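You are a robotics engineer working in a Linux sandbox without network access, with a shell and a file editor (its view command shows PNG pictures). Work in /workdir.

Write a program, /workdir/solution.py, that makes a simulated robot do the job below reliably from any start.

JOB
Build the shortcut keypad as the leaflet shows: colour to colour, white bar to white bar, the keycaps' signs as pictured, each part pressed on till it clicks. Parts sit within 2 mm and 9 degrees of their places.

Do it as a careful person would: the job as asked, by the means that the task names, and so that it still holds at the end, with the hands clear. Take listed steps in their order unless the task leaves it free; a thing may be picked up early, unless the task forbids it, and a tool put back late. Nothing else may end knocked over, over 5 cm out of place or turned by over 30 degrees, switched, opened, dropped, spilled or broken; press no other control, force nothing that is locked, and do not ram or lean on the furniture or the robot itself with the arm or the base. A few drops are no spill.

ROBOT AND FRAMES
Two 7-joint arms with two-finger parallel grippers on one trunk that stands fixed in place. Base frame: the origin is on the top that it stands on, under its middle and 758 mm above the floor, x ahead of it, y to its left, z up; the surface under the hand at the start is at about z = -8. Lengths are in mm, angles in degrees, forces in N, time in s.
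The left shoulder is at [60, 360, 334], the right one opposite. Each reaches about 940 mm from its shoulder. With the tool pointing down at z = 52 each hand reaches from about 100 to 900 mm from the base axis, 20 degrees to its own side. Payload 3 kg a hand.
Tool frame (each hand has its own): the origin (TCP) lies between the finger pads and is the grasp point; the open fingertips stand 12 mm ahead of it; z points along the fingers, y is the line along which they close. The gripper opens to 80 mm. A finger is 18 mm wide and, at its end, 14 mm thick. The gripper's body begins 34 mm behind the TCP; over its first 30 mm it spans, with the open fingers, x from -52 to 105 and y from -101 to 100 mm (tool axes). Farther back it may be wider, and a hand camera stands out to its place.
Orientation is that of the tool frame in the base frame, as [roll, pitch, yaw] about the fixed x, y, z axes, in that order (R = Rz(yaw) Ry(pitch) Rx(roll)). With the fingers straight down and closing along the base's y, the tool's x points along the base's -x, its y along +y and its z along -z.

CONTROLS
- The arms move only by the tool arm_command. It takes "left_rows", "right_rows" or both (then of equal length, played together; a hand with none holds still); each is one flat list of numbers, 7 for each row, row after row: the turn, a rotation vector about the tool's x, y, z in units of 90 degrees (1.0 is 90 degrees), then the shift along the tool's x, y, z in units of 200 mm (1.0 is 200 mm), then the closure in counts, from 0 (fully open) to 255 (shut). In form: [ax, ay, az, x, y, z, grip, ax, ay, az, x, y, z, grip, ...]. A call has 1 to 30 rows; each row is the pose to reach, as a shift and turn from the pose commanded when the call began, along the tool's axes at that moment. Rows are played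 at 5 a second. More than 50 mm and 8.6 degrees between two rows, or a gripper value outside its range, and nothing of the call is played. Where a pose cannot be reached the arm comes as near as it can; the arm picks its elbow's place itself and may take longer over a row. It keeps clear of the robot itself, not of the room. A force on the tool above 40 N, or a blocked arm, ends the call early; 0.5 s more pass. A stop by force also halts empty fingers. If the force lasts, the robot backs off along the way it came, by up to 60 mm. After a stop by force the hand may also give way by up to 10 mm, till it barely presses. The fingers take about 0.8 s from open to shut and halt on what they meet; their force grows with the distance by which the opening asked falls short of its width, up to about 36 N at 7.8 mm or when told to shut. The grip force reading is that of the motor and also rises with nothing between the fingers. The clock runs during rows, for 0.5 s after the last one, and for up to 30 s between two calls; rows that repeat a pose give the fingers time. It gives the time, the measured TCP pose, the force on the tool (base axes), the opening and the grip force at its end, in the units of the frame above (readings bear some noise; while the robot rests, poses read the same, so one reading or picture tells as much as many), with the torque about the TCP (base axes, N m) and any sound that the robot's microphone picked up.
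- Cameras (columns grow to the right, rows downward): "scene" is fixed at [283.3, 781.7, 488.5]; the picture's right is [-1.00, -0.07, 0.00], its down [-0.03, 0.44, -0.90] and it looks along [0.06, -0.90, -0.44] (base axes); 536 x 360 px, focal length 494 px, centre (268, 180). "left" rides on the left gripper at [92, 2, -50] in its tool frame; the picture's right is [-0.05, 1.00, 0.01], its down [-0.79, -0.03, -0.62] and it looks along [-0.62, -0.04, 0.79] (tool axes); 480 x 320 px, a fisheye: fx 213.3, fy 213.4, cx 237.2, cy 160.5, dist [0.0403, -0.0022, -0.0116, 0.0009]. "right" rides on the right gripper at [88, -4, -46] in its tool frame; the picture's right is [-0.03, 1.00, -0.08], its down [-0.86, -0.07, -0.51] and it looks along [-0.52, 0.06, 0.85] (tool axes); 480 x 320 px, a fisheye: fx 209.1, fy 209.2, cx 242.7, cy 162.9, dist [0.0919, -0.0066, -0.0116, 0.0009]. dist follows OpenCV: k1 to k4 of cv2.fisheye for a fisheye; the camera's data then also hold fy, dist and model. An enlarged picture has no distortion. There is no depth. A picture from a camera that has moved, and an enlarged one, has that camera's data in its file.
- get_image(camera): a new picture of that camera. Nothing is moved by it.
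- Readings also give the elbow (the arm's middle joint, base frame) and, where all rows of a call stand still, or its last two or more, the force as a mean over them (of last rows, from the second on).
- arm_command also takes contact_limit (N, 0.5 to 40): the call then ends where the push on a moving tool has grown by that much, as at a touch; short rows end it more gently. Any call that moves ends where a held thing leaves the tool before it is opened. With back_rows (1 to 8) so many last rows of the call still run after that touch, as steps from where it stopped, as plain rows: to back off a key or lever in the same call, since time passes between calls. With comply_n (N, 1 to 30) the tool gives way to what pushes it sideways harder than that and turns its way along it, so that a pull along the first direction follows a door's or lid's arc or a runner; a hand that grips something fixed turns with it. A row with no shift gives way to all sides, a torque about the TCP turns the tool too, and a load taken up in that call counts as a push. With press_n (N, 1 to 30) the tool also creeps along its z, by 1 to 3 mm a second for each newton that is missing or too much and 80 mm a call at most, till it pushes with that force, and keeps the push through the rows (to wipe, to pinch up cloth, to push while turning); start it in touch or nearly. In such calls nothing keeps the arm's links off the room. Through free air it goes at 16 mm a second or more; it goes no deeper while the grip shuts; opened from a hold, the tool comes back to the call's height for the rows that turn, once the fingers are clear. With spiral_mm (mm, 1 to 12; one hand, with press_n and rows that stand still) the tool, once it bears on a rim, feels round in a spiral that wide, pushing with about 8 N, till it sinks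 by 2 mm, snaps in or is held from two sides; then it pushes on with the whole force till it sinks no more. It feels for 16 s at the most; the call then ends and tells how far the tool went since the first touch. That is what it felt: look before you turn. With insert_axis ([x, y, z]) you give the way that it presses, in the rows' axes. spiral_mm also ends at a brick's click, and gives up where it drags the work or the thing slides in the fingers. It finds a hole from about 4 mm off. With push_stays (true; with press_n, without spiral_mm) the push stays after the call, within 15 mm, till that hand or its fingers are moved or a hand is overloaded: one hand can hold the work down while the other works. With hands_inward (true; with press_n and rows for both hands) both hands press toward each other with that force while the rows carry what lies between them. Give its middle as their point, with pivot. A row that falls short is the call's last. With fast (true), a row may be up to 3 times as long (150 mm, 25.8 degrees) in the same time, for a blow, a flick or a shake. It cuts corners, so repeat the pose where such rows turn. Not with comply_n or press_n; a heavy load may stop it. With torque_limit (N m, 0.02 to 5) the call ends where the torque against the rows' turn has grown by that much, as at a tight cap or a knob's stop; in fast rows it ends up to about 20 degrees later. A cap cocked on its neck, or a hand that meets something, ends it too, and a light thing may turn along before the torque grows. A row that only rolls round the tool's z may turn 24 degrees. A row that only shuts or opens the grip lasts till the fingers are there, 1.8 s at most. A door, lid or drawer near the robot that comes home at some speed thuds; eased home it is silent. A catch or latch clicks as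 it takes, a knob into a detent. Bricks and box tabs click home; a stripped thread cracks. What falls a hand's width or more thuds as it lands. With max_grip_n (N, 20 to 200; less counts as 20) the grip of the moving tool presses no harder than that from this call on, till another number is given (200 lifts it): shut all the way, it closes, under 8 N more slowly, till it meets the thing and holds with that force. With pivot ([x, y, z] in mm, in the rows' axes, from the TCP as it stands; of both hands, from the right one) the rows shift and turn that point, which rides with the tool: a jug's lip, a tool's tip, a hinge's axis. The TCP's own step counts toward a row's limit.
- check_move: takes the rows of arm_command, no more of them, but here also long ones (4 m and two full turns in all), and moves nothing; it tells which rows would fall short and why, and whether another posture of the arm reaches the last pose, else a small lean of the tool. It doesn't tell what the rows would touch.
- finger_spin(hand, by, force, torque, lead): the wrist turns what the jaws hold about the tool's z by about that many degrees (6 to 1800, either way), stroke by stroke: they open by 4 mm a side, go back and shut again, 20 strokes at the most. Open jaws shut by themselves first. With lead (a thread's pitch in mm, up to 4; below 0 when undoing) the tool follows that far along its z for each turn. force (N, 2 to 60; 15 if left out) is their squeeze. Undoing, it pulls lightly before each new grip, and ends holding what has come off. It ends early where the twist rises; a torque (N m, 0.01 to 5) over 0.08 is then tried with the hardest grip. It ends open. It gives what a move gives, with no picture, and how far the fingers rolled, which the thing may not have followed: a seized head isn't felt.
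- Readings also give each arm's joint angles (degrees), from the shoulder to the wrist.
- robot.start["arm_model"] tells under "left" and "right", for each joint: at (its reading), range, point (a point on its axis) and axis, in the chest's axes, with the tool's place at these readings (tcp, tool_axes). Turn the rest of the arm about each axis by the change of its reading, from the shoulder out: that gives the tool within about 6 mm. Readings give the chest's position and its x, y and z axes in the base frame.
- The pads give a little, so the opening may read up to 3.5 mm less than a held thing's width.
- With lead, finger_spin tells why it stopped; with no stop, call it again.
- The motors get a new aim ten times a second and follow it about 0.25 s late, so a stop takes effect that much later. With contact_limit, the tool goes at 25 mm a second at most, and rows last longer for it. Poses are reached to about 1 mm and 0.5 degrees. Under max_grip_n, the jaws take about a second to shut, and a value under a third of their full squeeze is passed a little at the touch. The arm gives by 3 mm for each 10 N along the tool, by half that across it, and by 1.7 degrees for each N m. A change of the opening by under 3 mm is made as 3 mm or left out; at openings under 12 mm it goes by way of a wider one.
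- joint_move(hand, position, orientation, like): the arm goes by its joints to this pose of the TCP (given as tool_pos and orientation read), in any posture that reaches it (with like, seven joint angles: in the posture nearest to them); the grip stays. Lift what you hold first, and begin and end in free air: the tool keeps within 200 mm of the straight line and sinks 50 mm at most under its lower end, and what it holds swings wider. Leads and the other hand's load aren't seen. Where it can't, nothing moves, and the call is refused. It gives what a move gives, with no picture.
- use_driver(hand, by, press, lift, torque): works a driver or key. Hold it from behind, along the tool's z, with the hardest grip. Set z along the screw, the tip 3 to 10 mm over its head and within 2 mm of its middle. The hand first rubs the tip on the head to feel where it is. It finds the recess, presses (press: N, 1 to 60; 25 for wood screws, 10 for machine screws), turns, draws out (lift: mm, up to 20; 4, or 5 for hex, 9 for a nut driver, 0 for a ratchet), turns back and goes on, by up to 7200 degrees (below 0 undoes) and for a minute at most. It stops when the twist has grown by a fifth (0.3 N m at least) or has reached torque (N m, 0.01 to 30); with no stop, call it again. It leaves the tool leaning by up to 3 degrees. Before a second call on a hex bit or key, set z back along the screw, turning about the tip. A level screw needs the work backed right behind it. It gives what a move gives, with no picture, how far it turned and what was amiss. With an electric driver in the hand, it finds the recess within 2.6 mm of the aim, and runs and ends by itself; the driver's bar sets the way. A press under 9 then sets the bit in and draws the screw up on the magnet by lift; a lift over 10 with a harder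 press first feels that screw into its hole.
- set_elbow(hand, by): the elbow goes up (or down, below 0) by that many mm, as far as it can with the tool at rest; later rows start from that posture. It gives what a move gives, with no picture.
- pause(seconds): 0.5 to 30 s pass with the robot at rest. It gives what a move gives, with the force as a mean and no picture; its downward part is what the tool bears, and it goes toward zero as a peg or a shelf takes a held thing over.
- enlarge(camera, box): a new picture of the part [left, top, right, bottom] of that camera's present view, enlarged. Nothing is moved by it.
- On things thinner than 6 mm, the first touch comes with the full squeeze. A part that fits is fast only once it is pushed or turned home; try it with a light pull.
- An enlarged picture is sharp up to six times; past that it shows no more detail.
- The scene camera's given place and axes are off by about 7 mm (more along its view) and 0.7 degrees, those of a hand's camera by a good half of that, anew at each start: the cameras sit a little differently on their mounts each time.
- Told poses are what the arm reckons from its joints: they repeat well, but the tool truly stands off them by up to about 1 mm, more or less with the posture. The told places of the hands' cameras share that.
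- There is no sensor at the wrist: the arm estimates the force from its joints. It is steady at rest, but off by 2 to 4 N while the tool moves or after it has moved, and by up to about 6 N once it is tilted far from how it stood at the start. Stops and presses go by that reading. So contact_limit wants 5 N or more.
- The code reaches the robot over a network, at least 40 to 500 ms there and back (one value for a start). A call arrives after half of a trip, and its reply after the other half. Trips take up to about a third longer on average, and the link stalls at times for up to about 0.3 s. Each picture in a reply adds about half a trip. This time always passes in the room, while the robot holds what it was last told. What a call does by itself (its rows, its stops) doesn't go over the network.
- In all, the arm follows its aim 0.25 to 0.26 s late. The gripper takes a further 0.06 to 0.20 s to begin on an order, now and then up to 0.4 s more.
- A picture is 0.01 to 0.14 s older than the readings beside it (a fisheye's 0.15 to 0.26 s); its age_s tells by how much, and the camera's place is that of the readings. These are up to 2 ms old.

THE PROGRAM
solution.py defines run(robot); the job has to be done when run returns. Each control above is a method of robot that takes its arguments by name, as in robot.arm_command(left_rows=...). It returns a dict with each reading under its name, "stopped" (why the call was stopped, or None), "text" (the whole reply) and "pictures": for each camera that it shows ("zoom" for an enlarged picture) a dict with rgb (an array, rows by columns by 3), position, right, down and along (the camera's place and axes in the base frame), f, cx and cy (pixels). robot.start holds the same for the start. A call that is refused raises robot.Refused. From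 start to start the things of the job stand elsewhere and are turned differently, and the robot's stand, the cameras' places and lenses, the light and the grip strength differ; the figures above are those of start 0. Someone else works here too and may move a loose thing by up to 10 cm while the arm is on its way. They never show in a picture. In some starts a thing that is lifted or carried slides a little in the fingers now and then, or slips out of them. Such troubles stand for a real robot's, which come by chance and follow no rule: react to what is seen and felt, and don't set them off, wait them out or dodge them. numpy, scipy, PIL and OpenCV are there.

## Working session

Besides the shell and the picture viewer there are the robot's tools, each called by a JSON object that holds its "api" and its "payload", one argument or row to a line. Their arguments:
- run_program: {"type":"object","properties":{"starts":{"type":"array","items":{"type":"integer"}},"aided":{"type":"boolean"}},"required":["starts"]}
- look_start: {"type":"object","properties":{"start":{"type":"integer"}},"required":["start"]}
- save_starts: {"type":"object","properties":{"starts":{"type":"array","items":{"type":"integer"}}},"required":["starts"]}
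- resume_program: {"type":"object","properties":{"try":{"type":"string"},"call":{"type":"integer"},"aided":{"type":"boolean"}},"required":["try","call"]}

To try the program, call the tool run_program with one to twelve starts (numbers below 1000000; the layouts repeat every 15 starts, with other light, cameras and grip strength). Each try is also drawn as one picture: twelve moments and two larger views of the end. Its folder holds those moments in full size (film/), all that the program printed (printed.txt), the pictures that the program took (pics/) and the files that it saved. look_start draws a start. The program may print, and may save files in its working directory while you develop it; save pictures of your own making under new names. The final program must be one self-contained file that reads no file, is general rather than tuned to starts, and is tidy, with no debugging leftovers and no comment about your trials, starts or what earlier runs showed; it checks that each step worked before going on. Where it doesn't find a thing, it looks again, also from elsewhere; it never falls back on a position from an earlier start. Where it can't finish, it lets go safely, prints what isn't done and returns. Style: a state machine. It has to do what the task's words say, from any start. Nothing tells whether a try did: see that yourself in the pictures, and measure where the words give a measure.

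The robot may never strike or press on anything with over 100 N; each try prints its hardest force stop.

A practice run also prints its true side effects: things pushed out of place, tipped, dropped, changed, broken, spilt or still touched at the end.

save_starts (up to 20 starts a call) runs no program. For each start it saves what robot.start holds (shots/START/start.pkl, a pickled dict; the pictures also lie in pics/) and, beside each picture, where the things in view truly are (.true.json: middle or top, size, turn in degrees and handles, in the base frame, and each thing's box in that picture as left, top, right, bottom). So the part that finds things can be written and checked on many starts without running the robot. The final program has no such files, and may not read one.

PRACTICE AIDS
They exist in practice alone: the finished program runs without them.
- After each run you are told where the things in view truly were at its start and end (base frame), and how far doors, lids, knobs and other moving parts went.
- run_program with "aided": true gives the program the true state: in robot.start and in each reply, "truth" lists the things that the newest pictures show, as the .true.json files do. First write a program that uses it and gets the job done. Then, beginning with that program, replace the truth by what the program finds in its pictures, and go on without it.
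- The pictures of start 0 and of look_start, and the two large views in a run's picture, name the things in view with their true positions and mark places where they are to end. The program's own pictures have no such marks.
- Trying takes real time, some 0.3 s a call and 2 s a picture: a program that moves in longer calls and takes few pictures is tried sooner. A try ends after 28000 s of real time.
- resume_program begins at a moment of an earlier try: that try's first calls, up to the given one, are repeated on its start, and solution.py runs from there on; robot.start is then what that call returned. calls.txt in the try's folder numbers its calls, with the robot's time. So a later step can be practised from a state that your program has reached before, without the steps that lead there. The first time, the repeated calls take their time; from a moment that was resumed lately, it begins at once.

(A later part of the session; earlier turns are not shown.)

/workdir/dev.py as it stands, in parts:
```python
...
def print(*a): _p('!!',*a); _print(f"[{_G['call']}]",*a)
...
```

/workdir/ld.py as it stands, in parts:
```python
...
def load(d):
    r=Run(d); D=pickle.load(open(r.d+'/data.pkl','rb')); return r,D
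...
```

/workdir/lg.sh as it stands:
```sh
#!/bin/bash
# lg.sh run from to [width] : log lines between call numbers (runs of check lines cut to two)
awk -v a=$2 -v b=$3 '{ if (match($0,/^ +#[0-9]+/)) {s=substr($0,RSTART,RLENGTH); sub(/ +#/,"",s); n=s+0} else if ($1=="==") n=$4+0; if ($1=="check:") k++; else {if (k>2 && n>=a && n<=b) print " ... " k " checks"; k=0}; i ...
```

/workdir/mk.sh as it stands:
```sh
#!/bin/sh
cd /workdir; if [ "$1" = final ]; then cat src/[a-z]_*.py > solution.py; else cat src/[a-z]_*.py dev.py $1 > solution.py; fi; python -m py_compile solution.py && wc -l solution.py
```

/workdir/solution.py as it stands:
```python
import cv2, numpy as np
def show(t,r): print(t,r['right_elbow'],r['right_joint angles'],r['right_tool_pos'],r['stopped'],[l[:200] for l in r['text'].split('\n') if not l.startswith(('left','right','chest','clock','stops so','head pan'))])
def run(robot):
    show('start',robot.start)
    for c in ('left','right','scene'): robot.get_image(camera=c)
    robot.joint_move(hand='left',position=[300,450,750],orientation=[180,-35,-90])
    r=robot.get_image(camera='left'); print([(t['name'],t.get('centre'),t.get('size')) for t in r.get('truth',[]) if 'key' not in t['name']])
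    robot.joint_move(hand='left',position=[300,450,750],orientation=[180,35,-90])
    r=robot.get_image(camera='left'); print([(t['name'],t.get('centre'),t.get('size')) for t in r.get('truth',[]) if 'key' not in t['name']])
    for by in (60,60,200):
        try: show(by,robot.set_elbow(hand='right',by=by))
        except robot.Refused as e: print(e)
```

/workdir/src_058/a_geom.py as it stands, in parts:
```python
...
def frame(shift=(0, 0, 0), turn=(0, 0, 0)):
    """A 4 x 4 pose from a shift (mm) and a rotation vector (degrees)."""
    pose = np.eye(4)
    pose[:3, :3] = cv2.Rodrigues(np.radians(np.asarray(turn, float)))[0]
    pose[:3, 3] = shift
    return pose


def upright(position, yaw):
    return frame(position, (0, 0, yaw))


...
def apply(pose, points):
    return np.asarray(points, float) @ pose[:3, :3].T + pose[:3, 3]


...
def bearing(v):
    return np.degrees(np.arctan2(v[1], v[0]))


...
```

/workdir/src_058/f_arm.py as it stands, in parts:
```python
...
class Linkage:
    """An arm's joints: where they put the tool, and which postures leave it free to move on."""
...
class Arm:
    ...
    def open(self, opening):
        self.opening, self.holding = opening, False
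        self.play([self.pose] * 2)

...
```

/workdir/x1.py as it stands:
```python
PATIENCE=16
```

View /workdir/v/a.png

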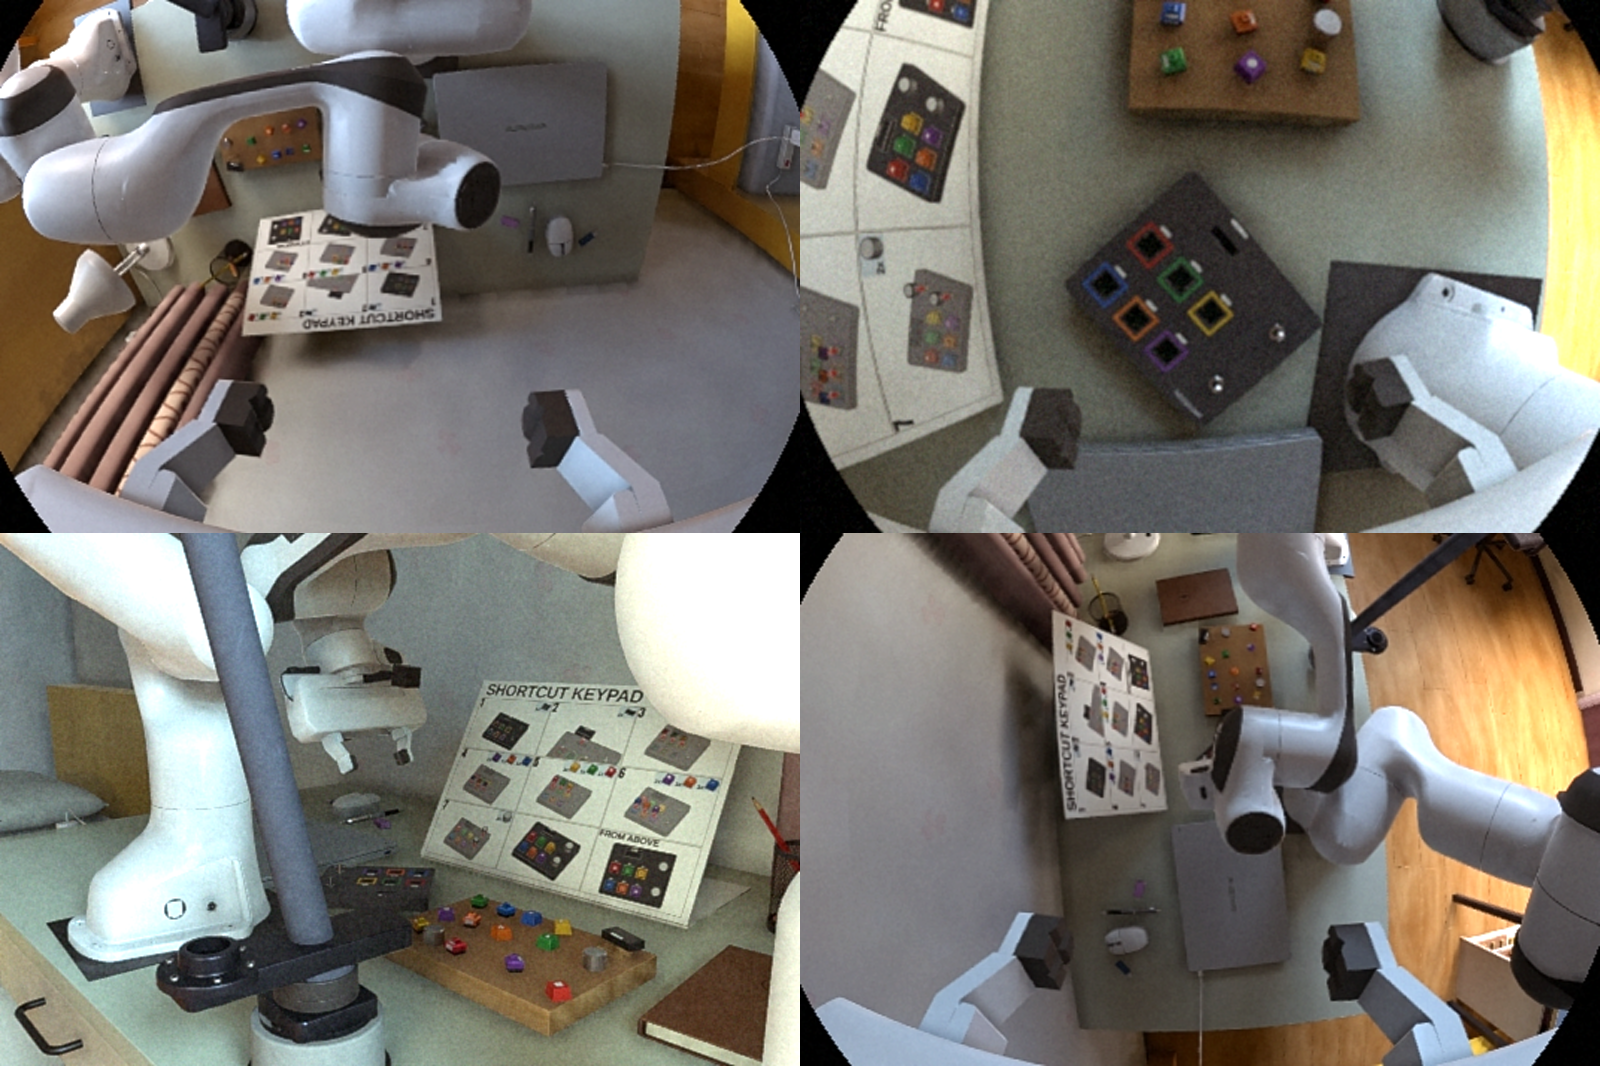

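```bash
cd /workdir && ./mk.sh x1.py && cat > t70.py <<'E'
import pickle, numpy as np
exec(''.join(open(f).read() for f in sorted(__import__('glob').glob('src/[a-z]_*.py'))))
np.set_printoptions(precision=0,suppress=True,linewidth=200)
s=pickle.load(open('shots/12/start.pkl','rb'))
L=Linkage(s['arm_model']['right'],s['chest position'])
def chain(j):
    pose=np.eye(4); out=[]
    for axis,point,angle in zip(L.axes,L.points,np.array(j)-L.zero):
        out.append((apply(pose,point),pose[:3,:3]@axis))
        pose=pose@frame(point,axis*angle)@frame(-point)
    return out,pose@L.tool
root=np.array([60,360,334.])
for j in ([64,59.1,24.5,50.5,-27.9,101.6,-15.8],[74,56,2,47,-10,100,-22],[75,44,2,87,-18,58,-55],[70,38,3,98,-3,44,-118],[71,40,1,96,0,44,24]):
    c,t=chain(j); p,a=c[5]; a=a*np.sign(-a[0])
    w=apply(t,(0,0,-WRIST)); b=apply(upright(w,bearing(w[:2]-(60,-360))),(-88,80,0))
    print(j,'tool',t[:3,3],'wrist',p,'bulge',p+80*a,round(norm(p+80*a-root)),'simple',b,round(norm(b-root)))
E
python t70.py; ./lg.sh 059_start183 205 275 200
```

```text
2116 solution.py
[64, 59.1, 24.5, 50.5, -27.9, 101.6, -15.8] tool [261. 297. 177.] wrist [240. 318. 400.] bulge [161. 324. 391.] 121 simple [151. 329. 359.] 100
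[74, 56, 2, 47, -10, 100, -22] tool [273. 309. 214.] wrist [243. 317. 436.] bulge [165. 334. 425.] 142 simple [165. 331. 402.] 128
[75, 44, 2, 87, -18, 58, -55] tool [253. 295. 100.] wrist [205. 246. 315.] bulge [127. 248. 298.] 136 simple [114. 263. 299.] 116
[70, 38, 3, 98, -3, 44, -118] tool [261. 283. 107.] wrist [237. 198. 314.] bulge [160. 220. 313.] 173 simple [158. 223. 314.] 169
[71, 40, 1, 96, 0, 44, 24] tool [270. 287.  97.] wrist [245. 203. 304.] bulge [169. 228. 305.] 174 simple [169. 228. 304.] 174
 #205 7r [306.1, -186.4, 520.6] Fz -1.0 gap 79.9 
 #206 joint_move [ 0 -49 0 101 0 129 0] [-126.1, 360.3, 603.2] 
 #207 2r [210.1, 360.6, 699.7] Fz 0.2 gap 79.9 
 #210 17r [440.4, -300.4, 303.7] Fz 0.9 gap 79.9 
== approach call 210 t=285 real=322 right yellow switch
 PLAN cost 0.1 right yaw 0 rest None grasp 0/0 twist -102 radius 281 hand 97 fingers [24.36 7.3 ]
 #213 13r [355.2, -457.6, 100.1] Fz -0.4 gap 24.8 [-21 -7 3 172 2 15 48]
 find_loose v42 yellow switch q=0.93 [ 335.71 -412.58 16.44][ -0. -0. -157.4] d [1.06 0.64 0.05][0. 0. 0.1] hue 0.00 tilt 0 under 3.6
 #216 6r [335.6, -412.8, 49.2] Fz 1.1 gap 24.8 [-95 -34 109 166 88 32 -2]
 #217 joint_move [ 35 9 -30 170 60 5 14] [180.9, -323.1, 635.1] 
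 find_loose v43 yellow switch q=0.94 [ 335.15 -411.24 16.45][ -0. -0. -157.3] d [-0. -1.45 0. ][0. 0. 0.1] hue 0.01 tilt 0 under 3.6
== grip call 218 t=298 real=333 right yellow switch
 #220 3r [335.2, -410.5, 49.2] Fz -0.1 gap 24.8 
 #221 3r [335.3, -411.6, 49.3] Fz 1.6 gap 24.8 
 CENTRE 0.6 [ 335.15 -411.24 34.92] calls 2 first [ 0.25 -2.06] left [ 0.15 -0.36]
 #222 10r {'contact_limit': 8} [335.1, -411.2, 34.9] Fz 0.9 gap 24.8 
 #223 2r [335.1, -411.2, 34.9] Fz 1.1 gap 14.0 
 #224 3r [335.6, -410.5, 57.5] Fz 0.1 gap 14.0 
== carry call 224 t=307 real=340 right yellow switch
 #226 30r [268.1, -192.1, 56.4] Fz 0.3 gap 14.0 [ 87 5 -32 174 52 3 -163]
 #227 7r [255.2, -174.9, 56.3] Fz -0.4 gap 14.0 [ 90 5 -32 174 49 3 -180]
 #228 joint_move [ 112 8 -50 172 62 7 -189] [83.1, -247.9, 640.1] 
 #229 joint_move [ 112 8 -50 172 61 7 -189] [83.1, -247.9, 640.1] 
 find v44 case q=0.33 [ 260.15 -206.22 12.68][ -0. -0. 100.3] d [-0. -0.19 -0.12][-0. -0. 0.3] 
!! Setback in carry: the case is not where it was
== recover call 230 t=318 real=353 right yellow switch
 #231 2r [255.0, -174.8, 57.7] Fz -0.7 gap 14.0 
== find_case call 231 t=320 real=354 right yellow switch
 #234 6r [314.1, -119.1, 108.5] Fz -0.3 gap 14.0 
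 #237 23r [300.2, -222.8, 330.1] Fz 0.0 gap 14.0 
 #238 joint_move [ 148 55 -128 145 25 99 -39] [-99.0, -183.0, 558.1] 
 find v46 case q=0.75 [ 261.14 -205.96 10.37][ 0.5 0.1 100.3] d [ 2.45 -0.12 -50.68][ 0.4 -0.1 42.3] 
 settle v46 case q=0.72 [ 261.17 -205.97 10.43][ 1. 0.2 100.4] d [-0.01 -0.03 0.06][ 0.4 -0.3 0. ] 
== carry call 240 t=330 real=367 right yellow switch
 check (row 12: joint 1, 2 at its end; short by 6.0 mm and 3.0 degrees; another posture of the arm reaches the last pose)
 #243 30r [254.1, -176.5, 56.5] Fz 0.2 gap 14.0 [ 95 4 -37 174 48 4 -180]
 #244 joint_move [ 116 8 -55 172 62 8 -190] [79.0, -246.9, 640.0] 
 find v47 case q=0.29 [ 260.33 -205.74 12.71][ -0. -0. 100.3] d [ 0.69 0.65 -0.09][-0. 0. -0.] 
!! Setback in carry: the case is not where it was
== recover call 245 t=340 real=378 right yellow switch
 #246 2r [253.6, -176.7, 57.9] Fz 0.6 gap 14.0 
== find_case call 246 t=341 real=380 right yellow switch
 #249 6r [314.7, -119.1, 107.7] Fz 0.5 gap 14.0 
 #252 30r [330.9, -245.0, 331.1] Fz 0.5 gap 14.0 
 #253 3r [330.6, -246.2, 330.8] Fz 0.9 gap 14.0 
 #254 joint_move [ 140 49 -138 148 39 100 16] [-54.0, -190.0, 588.0] 
 find v49 case q=0.80 [ 260.5 -207.03 9.35][ -0.1 -0.1 100.3] d [ -5.49 1.11 -51.77][-0.1 -0. 42.3] 
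 settle v49 case q=0.79 [ 260.46 -207.06 9.15][ -0.3 -0.6 100.3] d [-0.02 0.04 -0.2 ][-0.5 -0.1 -0. ] 
== carry call 256 t=354 real=395 right yellow switch
 #258 30r [253.5, -176.4, 56.6] Fz 0.8 gap 14.0 [ 157 68 -76 170 100 66 -202]
 #259 3r [256.0, -176.2, 55.9] Fz 0.6 gap 14.0 
 #260 joint_move [ 150 48 -77 169 93 47 -205] [-116.2, -168.1, 532.1] 
 find v50 case q=0.30 [ 260.08 -205.95 12.71][ -0. -0. 100.3] d [ 1.22 0.3 -0.09][-0. 0. 0.1] 
!! Setback in carry: the case is not where it was
== recover call 262 t=365 real=407 right yellow switch
 #263 2r [255.5, -176.6, 57.0] Fz -1.2 gap 14.0 
== find_case call 263 t=366 real=408 right yellow switch
 #266 6r [315.8, -120.1, 108.4] Fz 1.1 gap 14.0 
 #267 joint_move [ 148 16 -94 163 42 24 -177] [35.0, -247.0, 639.9] 
 #270 27r [316.7, -157.3, 182.7] Fz -1.5 gap 11.9 ['heard: thud', 'stopped in row 9 (right hand): the held thing left the tool; the commanded pose is now the measured one'] 
!! Setback in find_case: stopped in row 9 (right hand): the held thing left the tool; the commanded pose is now the measured one
== recover call 270 t=373 real=415 right yellow switch
 #271 2r [316.7, -157.3, 182.6] Fz -1.3 gap 11.9 
== find_case call 271 t=374 real=416 right yellow switch
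 #274 4r [335.1, -143.2, 182.3] Fz -0.3 gap 11.9 
```

```bash
cd /workdir && python t35.py 059_start183 2 800 44 47 41 46; ./lg.sh 059_start183 85 205 170 | grep -vE "^ #|PART|find_loose v(1|2)[0-9] " | head -70; cat src/g_bench.py
```

```text
== approach call 87 t=95 real=147 right display
 PLAN cost 13.6 right yaw None rest [ 337.23 -338.99 16.4 ][ 0. 0. 120.] grasp 0/0 twist 71 radius 403 hand 9 fingers [28.31 4.55]
== grip call 94 t=115 real=158 right display
 CENTRE 0.6 [ 447.82 -470.27 36.05] calls 1 first [-0.02 1.17] left [-0.22 -0.13]
== set_down call 99 t=123 real=165 right display
== change_arm call 105 t=132 real=179 right display
== calibrate call 119 t=161 real=201 left display
 find v26 case q=1.00 [ 256.75 -212.12 13.94][ 0.1 -0.1 99.9] d [ 9.34 10.66 -24.25][-0.1 -0.1 -0.4] 
 settle v26 case q=1.00 [ 256.75 -212.11 13.92][ 0.1 -0.2 99.9] d [ 0.01 0. -0.02][-0. -0. -0.] 
 find v27 case q=1.00 [ 261.92 -212.1 12.66][-0.1 -0.1 99.9] d [ 2.12 4.01 -16.54][-0.1 -0. 0. ] 
 settle v27 case q=1.00 [ 261.92 -212.1 12.66][-0.1 -0.1 99.9] d [-0. -0. 0.][-0. 0. -0.] 
 find v28 case q=1.00 [ 265.09 -208.49 14.68][-0.2 -0.1 99.9] d [ 1.26 -0.29 -30.21][-0.2 0. -0. ] 
 settle v28 case q=1.00 [ 265.08 -208.49 14.67][-0.3 -0.2 99.9] d [ 0. 0.01 -0.01][-0.1 0. 0. ] 
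 find v29 case q=1.00 [ 265.64 -204.61 12.92][ -0.4 -0.3 100. ] d [ -1.56 0.24 -20.08][-0.4 0.1 0.1] 
 settle v29 case q=1.00 [ 265.63 -204.62 12.9 ][ -0.4 -0.4 100. ] d [-0. 0.01 -0.02][-0.1 -0. 0. ] 
 find v30 case q=0.97 [ 261.28 -200.65 12.46][-0.1 -0.2 99.9] d [ -2.98 -2.1 -15.73][-0.2 -0. -0.1] 
 settle v30 case q=0.97 [ 261.28 -200.66 12.45][-0.1 -0.2 99.9] d [-0.01 -0. -0.01][-0. -0. 0.] 
 find v31 case q=1.00 [ 256.39 -201. 13.07][ 0.1 -0.2 99.9] d [ -1.4 -9.01 -21.72][-0.1 -0.2 0. ] 
 settle v31 case q=1.00 [ 256.39 -201.01 13.06][ 0.1 -0.2 99.9] d [-0. -0. -0.01][-0. -0. 0.] 
 TOUCH 1.29 12.8
 CAL 6 [-5.03 2.76 -0.6 ][-0. -0.1 -0.1] 1.0110960932144808 12.799780177477292
== approach call 147 t=192 real=228 left display
 PLAN cost 1.1 left yaw 0 rest None grasp 0/12 twist -127 radius 750 hand 87 fingers [28.52 4.13]
 find_loose v32 display q=1.00 [ 336.53 -337.13 16.44][ 0. 0. 119.7] d [ 1.3 -0.07 0.19][ 0.3 0. -0.3] hue 0.00 tilt 0 under 3.6
 find_loose v33 display q=0.99 [ 336.2 -336.48 16.47][ 0. 0. 119.8] d [ 0.73 -0.04 0.03][0. 0. 0.] hue 0.00 tilt 0 under 3.7
== grip call 156 t=205 real=240 left display
 CENTRE 0.6 [ 335.61 -335.44 37.77] calls 2 first [ 0.69 -0.56] left [0.39 0.14]
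== carry call 162 t=214 real=248 left display
 find v34 case q=0.99 [ 259.97 -206.04 13.38][ 0. -0. 100.] d [ 0.28 -0.26 0.58][-0. -0. -0.1] 
 find_held v35 display q=0.98 [ 221.98 -213.43 37.82][ 0.8 -0.4 100.1] d [-0.47 -0.72 -0.31][ 0.4 -0.6 0.1] hue 0.15 tilt 1 under 24.9
== align call 166 t=217 real=252 left display
 find v36 case q=1.00 [ 259.92 -205.98 13.31][ 0. -0. 100.] d [0.08 0.03 0.51][-0. -0. -0.] 
 find_held v37 display q=0.96 [ 221.01 -213.04 14.88][ -0.3 0.2 100. ] d [-0.35 0.01 -0.03][ 0. 0.4 -0.1] hue 0.00 tilt 0 under 2.0
 CENTRE 0.25 [ 219.96 -211.3 27.18] calls 8 first [ 0.54 -0.2 ] left [-0.16 0.4 ]
== insert call 177 t=230 real=266 left display
== press call 178 t=232 real=269 left display
== check call 184 t=240 real=281 left display
 find v38 case q=1.00 [ 259.96 -206.06 12.91][ 0. -0. 100.] d [-0.09 -0.02 0.11][-0. -0. 0.] 
 settle v39 display q=0.96 [ 220.72 -213.46 8.4 ][ -0. -0. 100.1] d [-0.48 -0.11 1.7 ][-0. -0. 0.1] hue 0.00 tilt 0 under -4.4
 settle v39 display q=0.96 [ 220.72 -213.46 8.4 ][ -0. -0. 100.1] d [-0.48 -0.11 0.9 ][-0. -0. 0.1] hue 0.00 tilt 0 under -4.4
 settle v39 display q=0.76 [ 220.59 -212.69 7.79][ -0. 0. 100.2] d [ 0.31 -0.12 -0.51][-0. 0. 0.2] hue 0.00 tilt 0 under -5.0
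 settle v39 display q=0.76 [ 220.59 -212.69 7.8 ][ -0. 0. 100.2] d [ 0.3 -0.12 -1.3 ][-0. 0. 0.2] hue 0.00 tilt 0 under -5.0
 settle v39 display q=0.63 [ 220.41 -211.68 8.4 ][ -0. -0. 100.] d [ 1.33 -0.11 -1.5 ][-0. 0. 0.] hue 0.00 tilt 0 under -4.4
 settle v39 display q=0.69 [ 220.31 -211.14 8.43][ -0. -0. 100.1] d [ 1.88 -0.11 -2.27][-0. -0. 0.1] hue 0.00 tilt 0 under -4.4
 settle v39 display q=0.65 [ 220.2 -210.51 8.55][ 0. 0. 100.] d [ 2.52 -0.11 -2.95][ 0. -0. 0.] hue 0.00 tilt 0 under -4.3
 settle v39 display q=0.65 [ 220.2 -210.52 8.57][ 0. 0. 100.] d [ 2.51 -0.11 -3.73][ 0. -0. 0.] hue 0.00 tilt 0 under -4.2
 STAND display 0.95 [-0.48 -0.11 1.7 ][-0. -0. 0.1]
== push call 186 t=240 real=283 left display
== check call 198 t=260 real=301 left display
 find v40 case q=1.00 [ 259.96 -206.24 12.87][ -0. -0. 100.] d [-0.18 0.03 0.07][-0. -0. -0.] 
 settle v41 display q=0.93 [ 220.48 -213.78 7.45][ 0. -0. 100.] d [-0.59 0.15 0.77][-0. -0. -0.] hue 0.00 tilt 0 under -5.4
 settle v41 display q=0.79 [ 220.37 -212.92 6.75][ -0. 0. 100.1] d [ 0.28 0.11 -0.73][-0. 0. 0.1] hue 0.00 tilt 0 under -6.1
 settle v41 display q=0.80 [ 220.37 -212.94 6.77][ -0. 0. 100.1] d [ 0.27 0.12 -1.51][-0. 0. 0.1] hue 0.00 tilt 0 under -6.0
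 settle v41 display q=0.67 [ 220.06 -211.36 7.32][ -0. -0. 100.] d [ 1.87 0.14 -1.76][-0. -0. -0.] hue 0.00 tilt 0 under -5.5
 settle v41 display q=0.69 [ 219.95 -210.78 7.57][ 0. -0. 100.1] d [ 2.46 0.15 -2.31][-0. -0. 0.1] hue 0.00 tilt 0 under -5.2
 settle v41 display q=0.70 [ 219.95 -210.78 7.56][ 0. -0. 100.1] d [ 2.46 0.15 -3.11][-0. -0. 0.1] hue 0.00 tilt 0 under -5.2
 settle v41 display q=0.50 [ 220.14 -211.69 9.25][ 0. -0. 100.] d [ 1.53 0.13 -2.22][ 0. -0. 0.1] hue 0.00 tilt 0 under -3.6
 settle v41 display q=0.54 [ 220.56 -213.86 13.11][ 0. -0. 100.4] d [-0.67 0.09 0.83][-0. -0. 0.4] hue 0.00 tilt 0 under 0.3
 STAND display -0.1 [-0.59 0.15 0.77][-0. -0. -0.]
== change_arm call 200 t=260 real=306 left yellow switch


# ---------------------------------------------------------------- what is known of the desk

SURE, CLEAR = 0.5, 0.75
RESTING = (5, 5, 3, 0.1, 0.1, 10)
LYING = (5, 5, 3, 0.7, 0.7, 10)
LOOSE = (5, 5, 5, 3, 3, 5)
LEANING = (4, 4, 4, 10, 10, 10)


def best(fits, near=None):
    """The fit that agrees most; lying far from the pose near counts against it."""
    def merit(fit):
        step = np.eye(4) if near is None else inv(near) @ fit[0]
        return fit[1] - 0.008 * norm(turn_of(step)) - 0.008 * norm(step[:3, 3]) ** 2

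    return max(fits, key=merit)


class Bench:
    def __init__(self):
        self.case, self.board = Thing("case", case_shape()), Thing("board", board_shape())
        self.parts = leaflet_steps()
        self.size = 1.0
        self.level = 15.0
        self.touched = False
        self.room = np.zeros((0, 3))
        self.decoys, self.certain = [], None

    def points(self, pose, nominal):
        return apply(pose, np.multiply(nominal, self.size))

    def centre(self, thing):
        return self.points(thing.pose, thing.middle)

    def seat(self, part):
        return self.case.pose @ frame(part.seat * self.size)

    def floors(self):
        return self.level + self.size * np.array(FLOORS)

    def floor_under(self, point, margin):
        """The height of the board's or the case's top if the point lies over it, or within the margin of it; else of the desk."""
        for thing, z in zip((self.board, self.case), self.floors()):
            if thing.pose is None or (abs(apply(inv(thing.pose), point) / self.size - thing.middle) < thing.extent / 2 + margin)[:2].all():
                return z
        return self.floors().min()

    def underside(self, part, pose):
        return self.points(pose, part.shape.corners)[:, 2].min() - part.shape.corners[:, 2].min()

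    def laid(self, part, attitude, place):
        """The pose in which the part, turned as the attitude is, rests with its middle over the place."""
        x, y, _ = self.points(attitude, part.middle)
        return frame(np.subtract(place, (x, y, self.underside(part, attitude)))) @ attitude

    def on_desk(self, part, pose):
        return self.underside(part, pose) < self.floors().min() + 6

    def walls(self):
        return np.vstack([self.points(thing.pose, walls) for thing, walls in ((self.case, CASE_WALLS), (self.board, BOARD_WALLS))
                          if thing.pose is not None])

    def hub(self):
        """The middle of the work."""
        places = np.array([self.centre(thing) for thing in self.parts + [self.case]])
        return (places.min(0) + places.max(0)) / 2

    def place_case(self, pose):
        self.case.pose, self.case.found = upright(pose[:3, 3], yaw_of(pose)), True
        for part in self.parts:
            if part.seated:
                part.pose = self.seat(part)

    def seen(self, view, pose):
        return inv(view.camera) @ pose @ scaled(self.size)

    def blockers(self, view, thing):
        """The fingers and the other parts in the view."""
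        others = [part for part in self.parts if part.found and part is not thing
                  and view.shows(view.project(self.centre(part)), -250)]
        return [(finger_shape(view.gap), inv(view.mount.true))] + [(p.shape, self.seen(view, p.pose)) for p in others]

    def settle(self, view, thing, guess, spread, reaches=(1.2, 0.7, 0.4, 0.4)):
        """The pose near the guess that fits the view, and how well (0 to 1)."""
        pivot, idle = guess[:3, 3], guess[:3, 2] * thing.round

        def moved(x):
            return frame(pivot + x[:3], x[3:] - idle * (idle @ x[3:])) @ frame(-pivot) @ guess

        x, (agreement,) = refine([(view, thing.shape, self.blockers(view, thing))],
                                 lambda x: [self.seen(view, moved(x))], np.zeros(6), spread, reaches)
        return moved(x), agreement

    def find(self, view, thing, guesses, reach, spread, tries=1, grain=0.7):
        """Like settle, for the best of many guesses that may be up to reach mm off; a tie goes to the first guess."""
        ranked = search(view, thing.shape, [self.seen(view, guess) for guess in guesses], reach, grain,
                        self.blockers(view, thing))
        starts = []
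        for _, index, shift in ranked:
            if len(starts) < tries and not any(alike(guesses[index], start, np.inf, 40)
                                               and abs(tilt_of(guesses[index]) - tilt_of(start)) < 5 for start in starts):
                middle = self.points(guesses[index], thing.shape.table[:, :3].mean(0))
                starts.append(frame(view.on_level(view.project(middle) + shift, middle[2]) - middle) @ guesses[index])
        fits = [self.settle(view, thing, start, spread, (1.7 * grain, grain, 0.5, 0.4)) for start in starts]
        fits.append(self.settle(view, thing, guesses[0], spread, (0.7, 0.5, 0.4)))
        return max(fits, key=lambda fit: fit[1] + 0.04 * alike(fit[0], guesses[0], np.inf, 20))

    def levelled(self, view, thing, pose, by):
        """The pose moved along the line of sight till it is higher by this much."""
        middle = self.points(pose, thing.shape.table[:, :3].mean(0))
        sight = middle - view.camera[:3, 3]
        return frame(sight * by / sight[2]) @ pose

    def grounded(self, view, part, pose):
        """The pose put on the floor under it, or on another, if the view leaves that much doubt about its height."""
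        middle, underside = self.points(pose, part.middle), self.underside(part, pose)
        error = self.floor_under(middle, 0) - underside
        if abs(error) > 0.02 * norm(middle - view.camera[:3, 3]):
            error = min(self.floors() - underside, key=abs)
            error *= abs(error) < 1.8 or self.on_desk(part, pose)
        return self.levelled(view, part, pose, error)

    def fathom(self, view, part, pose, spread, near=None):
        """Settles the part from several distances, which its outline tells least; a knob, whose rims lie close, also from aside."""
        starts = [self.levelled(view, part, pose, by) for by in (0, -0.8, 0.8, -1.8, 1.8)]
        starts += [frame(aside) @ pose for aside in disc(0.9, 0, sides=6) if part.round]
        return best((self.settle(view, part, start, spread, (0.8, 0.6, 0.4, 0.4)) for start in starts), near)

    def find_loose(self, view, part, last, reach, may_have_fallen=True):
        """The part near its last pose: standing at that height, unless it fits far better lying or on another floor."""
        turns = [(0, 0, yaw_of(last) + wrap(turn, part.period)) for turn in range(0, part.period, 7)]
        on_end = [frame(turn=turn) for turn in (turns[:1] + [(180, 0, 0)] * may_have_fallen if part.round else turns)]
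        ways = [(on_end, RESTING, 4, 0), (part.lying, LYING, 12, 0.05), ([last] + part.leaning, LEANING, 6, 0.15)]
        if tilt_of(last) > TIPPED:
            ways.insert(0, ([last], LYING, 1, 0.05))
        height, fits = self.underside(part, last), [(last, 0)]
        heights = [height] + [z for z in self.floors() if abs(z - height) > 1]
        for (attitudes, spread, tries, handicap), z in itertools.product(ways, heights):
            x, y, _ = self.points(self.levelled(view, part, last, z - height), part.middle)
            guesses = [self.laid(part, attitude, (x, y, z)) for attitude in attitudes]
            pose, agreement = self.find(view, part, guesses, reach, spread, tries)
            if agreement > 0.6 * SURE:
                pose, agreement = self.fathom(view, part, pose, spread)
            fits.append((pose, agreement - handicap - self.flaws(view, part, pose)))
            if fits[-1][1] > CLEAR or not may_have_fallen:
                break
        pose, agreement = best(fits)
        pose = self.grounded(view, part, pose) if may_have_fallen else self.levelled(view, part, pose, height - pose[2, 3])
        if tilt_of(pose) < TIPPED:
            return upright(pose[:3, 3], yaw_of(pose)), agreement
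        rolls = range(0, 360, 180 if part.kind == "display" else 90)
        return min((spun(pose, roll) for roll in rolls), key=lambda same: norm(turn_of(inv(last) @ same))), agreement

    def find_again(self, view, part, reach):
        """Like find_loose; but a pose that was seen clearly holds against a view in which the part is dim or half hidden."""
        pose, agreement = self.find_loose(view, part, part.pose, reach)
        if agreement > CLEAR - 0.05:
            self.certain = pose
        elif part.pose is self.certain and not (agreement > SURE and alike(pose, part.pose, 5, 12)):
            if self.settle(view, part, part.pose, LYING)[1] > max(agreement, SURE) - 0.2:
                return part.pose, CLEAR
        return pose, agreement

    def find_held(self, view, part, held):
        """The part in the fingers, in which it may have slid and swung from its pose held."""
        last = view.tool @ held
        fits = [self.settle(view, part, last, LOOSE), self.find(view, part, [last], 2.5, LOOSE, grain=0.3)]
        if best(fits, last)[1] < CLEAR + 0.1:
            pads = frame((0, 0, FINGERTIP - 2))
            fits += [self.settle(view, part, view.tool @ pads @ frame((x, 0, z), (0, swing, 0)) @ inv(pads) @ held, LOOSE)
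                     for x in (-4, -2, 0, 2, 4) for z in (0, 2.5) for swing in (-18, -9, 0, 9, 18)]
        return self.fathom(view, part, best(fits, last)[0], LOOSE, last)

    def flaws(self, view, part, pose):
        """What it costs a fit that much of the part is out of sight, that its hue is wrong,
        that it is sunk or afloat, or that another part is in plain sight at its place."""
        outline = Outline(view, part.shape, self.seen(view, pose), self.blockers(view, part))
        middle, underside = self.points(pose, part.middle), self.underside(part, pose)
        cost = 2 * max(0.6 - outline.in_sight, 0) + 0.35 * outline.off_hue(part.colour) ** 2
        if self.board.pose is not None:
            cost += np.clip((self.floor_under(middle, -3) - 7 - underside) / 20, 0, 0.4)
            cost += np.clip((underside - 11 - self.floor_under(middle, 5)) / 40, 0, 0.15)
        for other in self.parts:
            apart = norm(view.project(self.centre(other)) - view.project(middle)) / outline.px_per_mm
            if other.seated and apart < 10:
                _, (plain,) = refine([(view, other.shape, ())], lambda x: [self.seen(view, frame(x) @ other.pose)], np.zeros(3), (2, 2, 1))
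                cost += max(plain - SURE, 0)
        return cost

    def give_up_place(self, part):
        part.found = False
        self.decoys.append(self.centre(part))

    def doubt(self, part, place):
        """What it costs a sighting to lie far from where the part should be, or where one has proved false."""
        return (norm((place - part.expected)[:2]) / 400) ** 2 + 0.15 * sum(norm((place - d)[:2]) < 12 for d in self.decoys)

    def share_out(self, parts, sightings):
        """Gives each of the parts a place of its own from the sightings, (part, merit, pose), where there is one."""
        taken = [self.centre(other) for other in self.parts if other.found and other not in parts]
        places, merits, poses = [], np.zeros((len(parts), len(sightings))), {}
        for part, merit, pose in sorted(sightings, key=lambda sighting: sighting[1]):
            middle = self.points(pose, part.middle)
            if all(norm(middle - other) > 8 for other in taken):
                column = next((k for k, place in enumerate(places) if norm(middle - place) < 10), len(places))
                places[column:column + 1] = [middle]
                merits[parts.index(part), column], poses[part, column] = merit ** 2, pose
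        columns = dict(zip(*linear_sum_assignment(-merits)))
        for row, part in enumerate(parts):
            part.found = (part, columns.get(row)) in poses
            part.pose = poses.get((part, columns.get(row)), part.pose)

    def find_board(self, view):
        """The board's outline round the parts that stand on it."""
        middle, (length, width), yaw = cv2.minAreaRect(np.float32([part.pose[:2, 3] for part in self.parts if part.found]))
        guesses = [upright((*middle, self.floors()[0]), yaw + 90 * (length < width) + wrap(turn, 30)) for turn in range(30)]
        pose, agreement = self.find(view, self.board, guesses, 35, RESTING, grain=2.0)
        self.board.pose = at_height(pose, self.floors()[0]) if agreement > 0.8 * SURE else guesses[0]

    def find_case(self, view, guess, reach, yaws):
        """The case near a rough guess, whatever its distance."""
        sight = guess[:3, 3] - view.camera[:3, 3]
        guesses = [frame(sight * farther) @ spun(guess, yaw) for yaw in yaws for farther in np.linspace(-0.12, 0.12, 9)]
        pose, _ = self.find(view, self.case, guesses, reach, (20, 20, 20, 0.5, 0.5, 5), grain=1.2)
        return self.settle(view, self.case, pose, (20, 20, 20, 1, 1, 5))

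    def track_case(self, view, reach):
        """Updates the case, and with it the camera's height, from a close view; it is lost if it isn't within reach mm."""
        pose, agreement = self.find(view, self.case, [at_height(self.case.pose, self.level)], reach, (3, 3, 0.15, 0.02, 0.02, 2))
        if agreement < SURE * (0.7 if alike(pose, self.case.pose, 1.2, 1) else 1):
            self.case.found = False
            raise Trouble("the case is not where it was")
        drift = 0.4 * np.clip(pose[2, 3] - self.level, -0.5, 0.5)
        view.mount.true = raised(view.mount.true, drift)
        self.place_case(raised(pose, -drift))

    def calibrate(self, mount, sightings):
        """Finds the camera's true mount and the case's pose and size from (view, the case in that camera's frame)."""
        views, guess, sample = [view for view, _ in sightings], self.case.pose, self.case.shape.table[::10, :3]
        spread = np.r_[4, 4, 4, 0.5, 0.5, 0.5, 15, 15, 15, 9, 5, [0.3, 0.3, 0.3, 0.05, 0.05, 0.05] * len(views)]

        def poses_of(x):
            case = guess @ upright(x[6:9], x[9]) @ scaled(1 + x[10] / 100)
            return [inv(view.tool @ frame(play[:3], play[3:]) @ mount.told @ frame(x[:3], x[3:6])) @ case
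                    for view, play in zip(views, x[11:].reshape(-1, 6))]

        def misfit(x):
            offsets = [view.pixels(apply(pose, sample)) - view.pixels(apply(sighted, sample))
                       for pose, (view, sighted) in zip(poses_of(x), sightings)]
            return np.r_[3 * np.ravel(offsets), x / spread]

        x = least_squares(misfit, np.zeros(len(spread)), x_scale=spread, max_nfev=20).x
        terms = [(view, self.case.shape, self.blockers(view, self.case)) for view in views]
        x, agreements = refine(terms, poses_of, x, spread, (0.6, 0.4))
        if min(agreements) < 0.8 * SURE or abs(x[11:]).max() > 1.5:
            raise Trouble("the views of the case disagree")
        mount.true, mount.calibrated = mount.told @ frame(x[:3], x[3:6]), True
        self.size = 1 + x[10] / 100
        self.place_case(guess @ upright(x[6:9], x[9]))
        felt, self.level = self.level, self.case.pose[2, 3]
        if self.touched:
            self.correct_height(mount, felt - self.level)

    def correct_height(self, mount, error):
        mount.true = raised(mount.true, -error)
        self.level += error
        self.place_case(raised(self.case.pose, error))

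    def stand_off(self, view, part, pose):
        """How far a part seen at this pose has yet to go into its seat; None if it hasn't entered it."""
        seat = self.seat(part)
        middle = self.points(pose, part.middle)
        sight, offset = unit(middle - view.camera[:3, 3]), middle - self.points(seat, part.middle)
        offset -= sight * np.clip(offset[:2] @ sight[:2] / (sight[:2] @ sight[:2]), -2.5, 2.5)
        turn = inv(seat) @ pose
        turned = max(tilt_of(turn), 0 if part.round else abs(wrap(yaw_of(turn), part.period)))
        return offset[2] if norm(offset[:2]) < 1.2 and turned < 8 and offset[2] < part.entry else None
```

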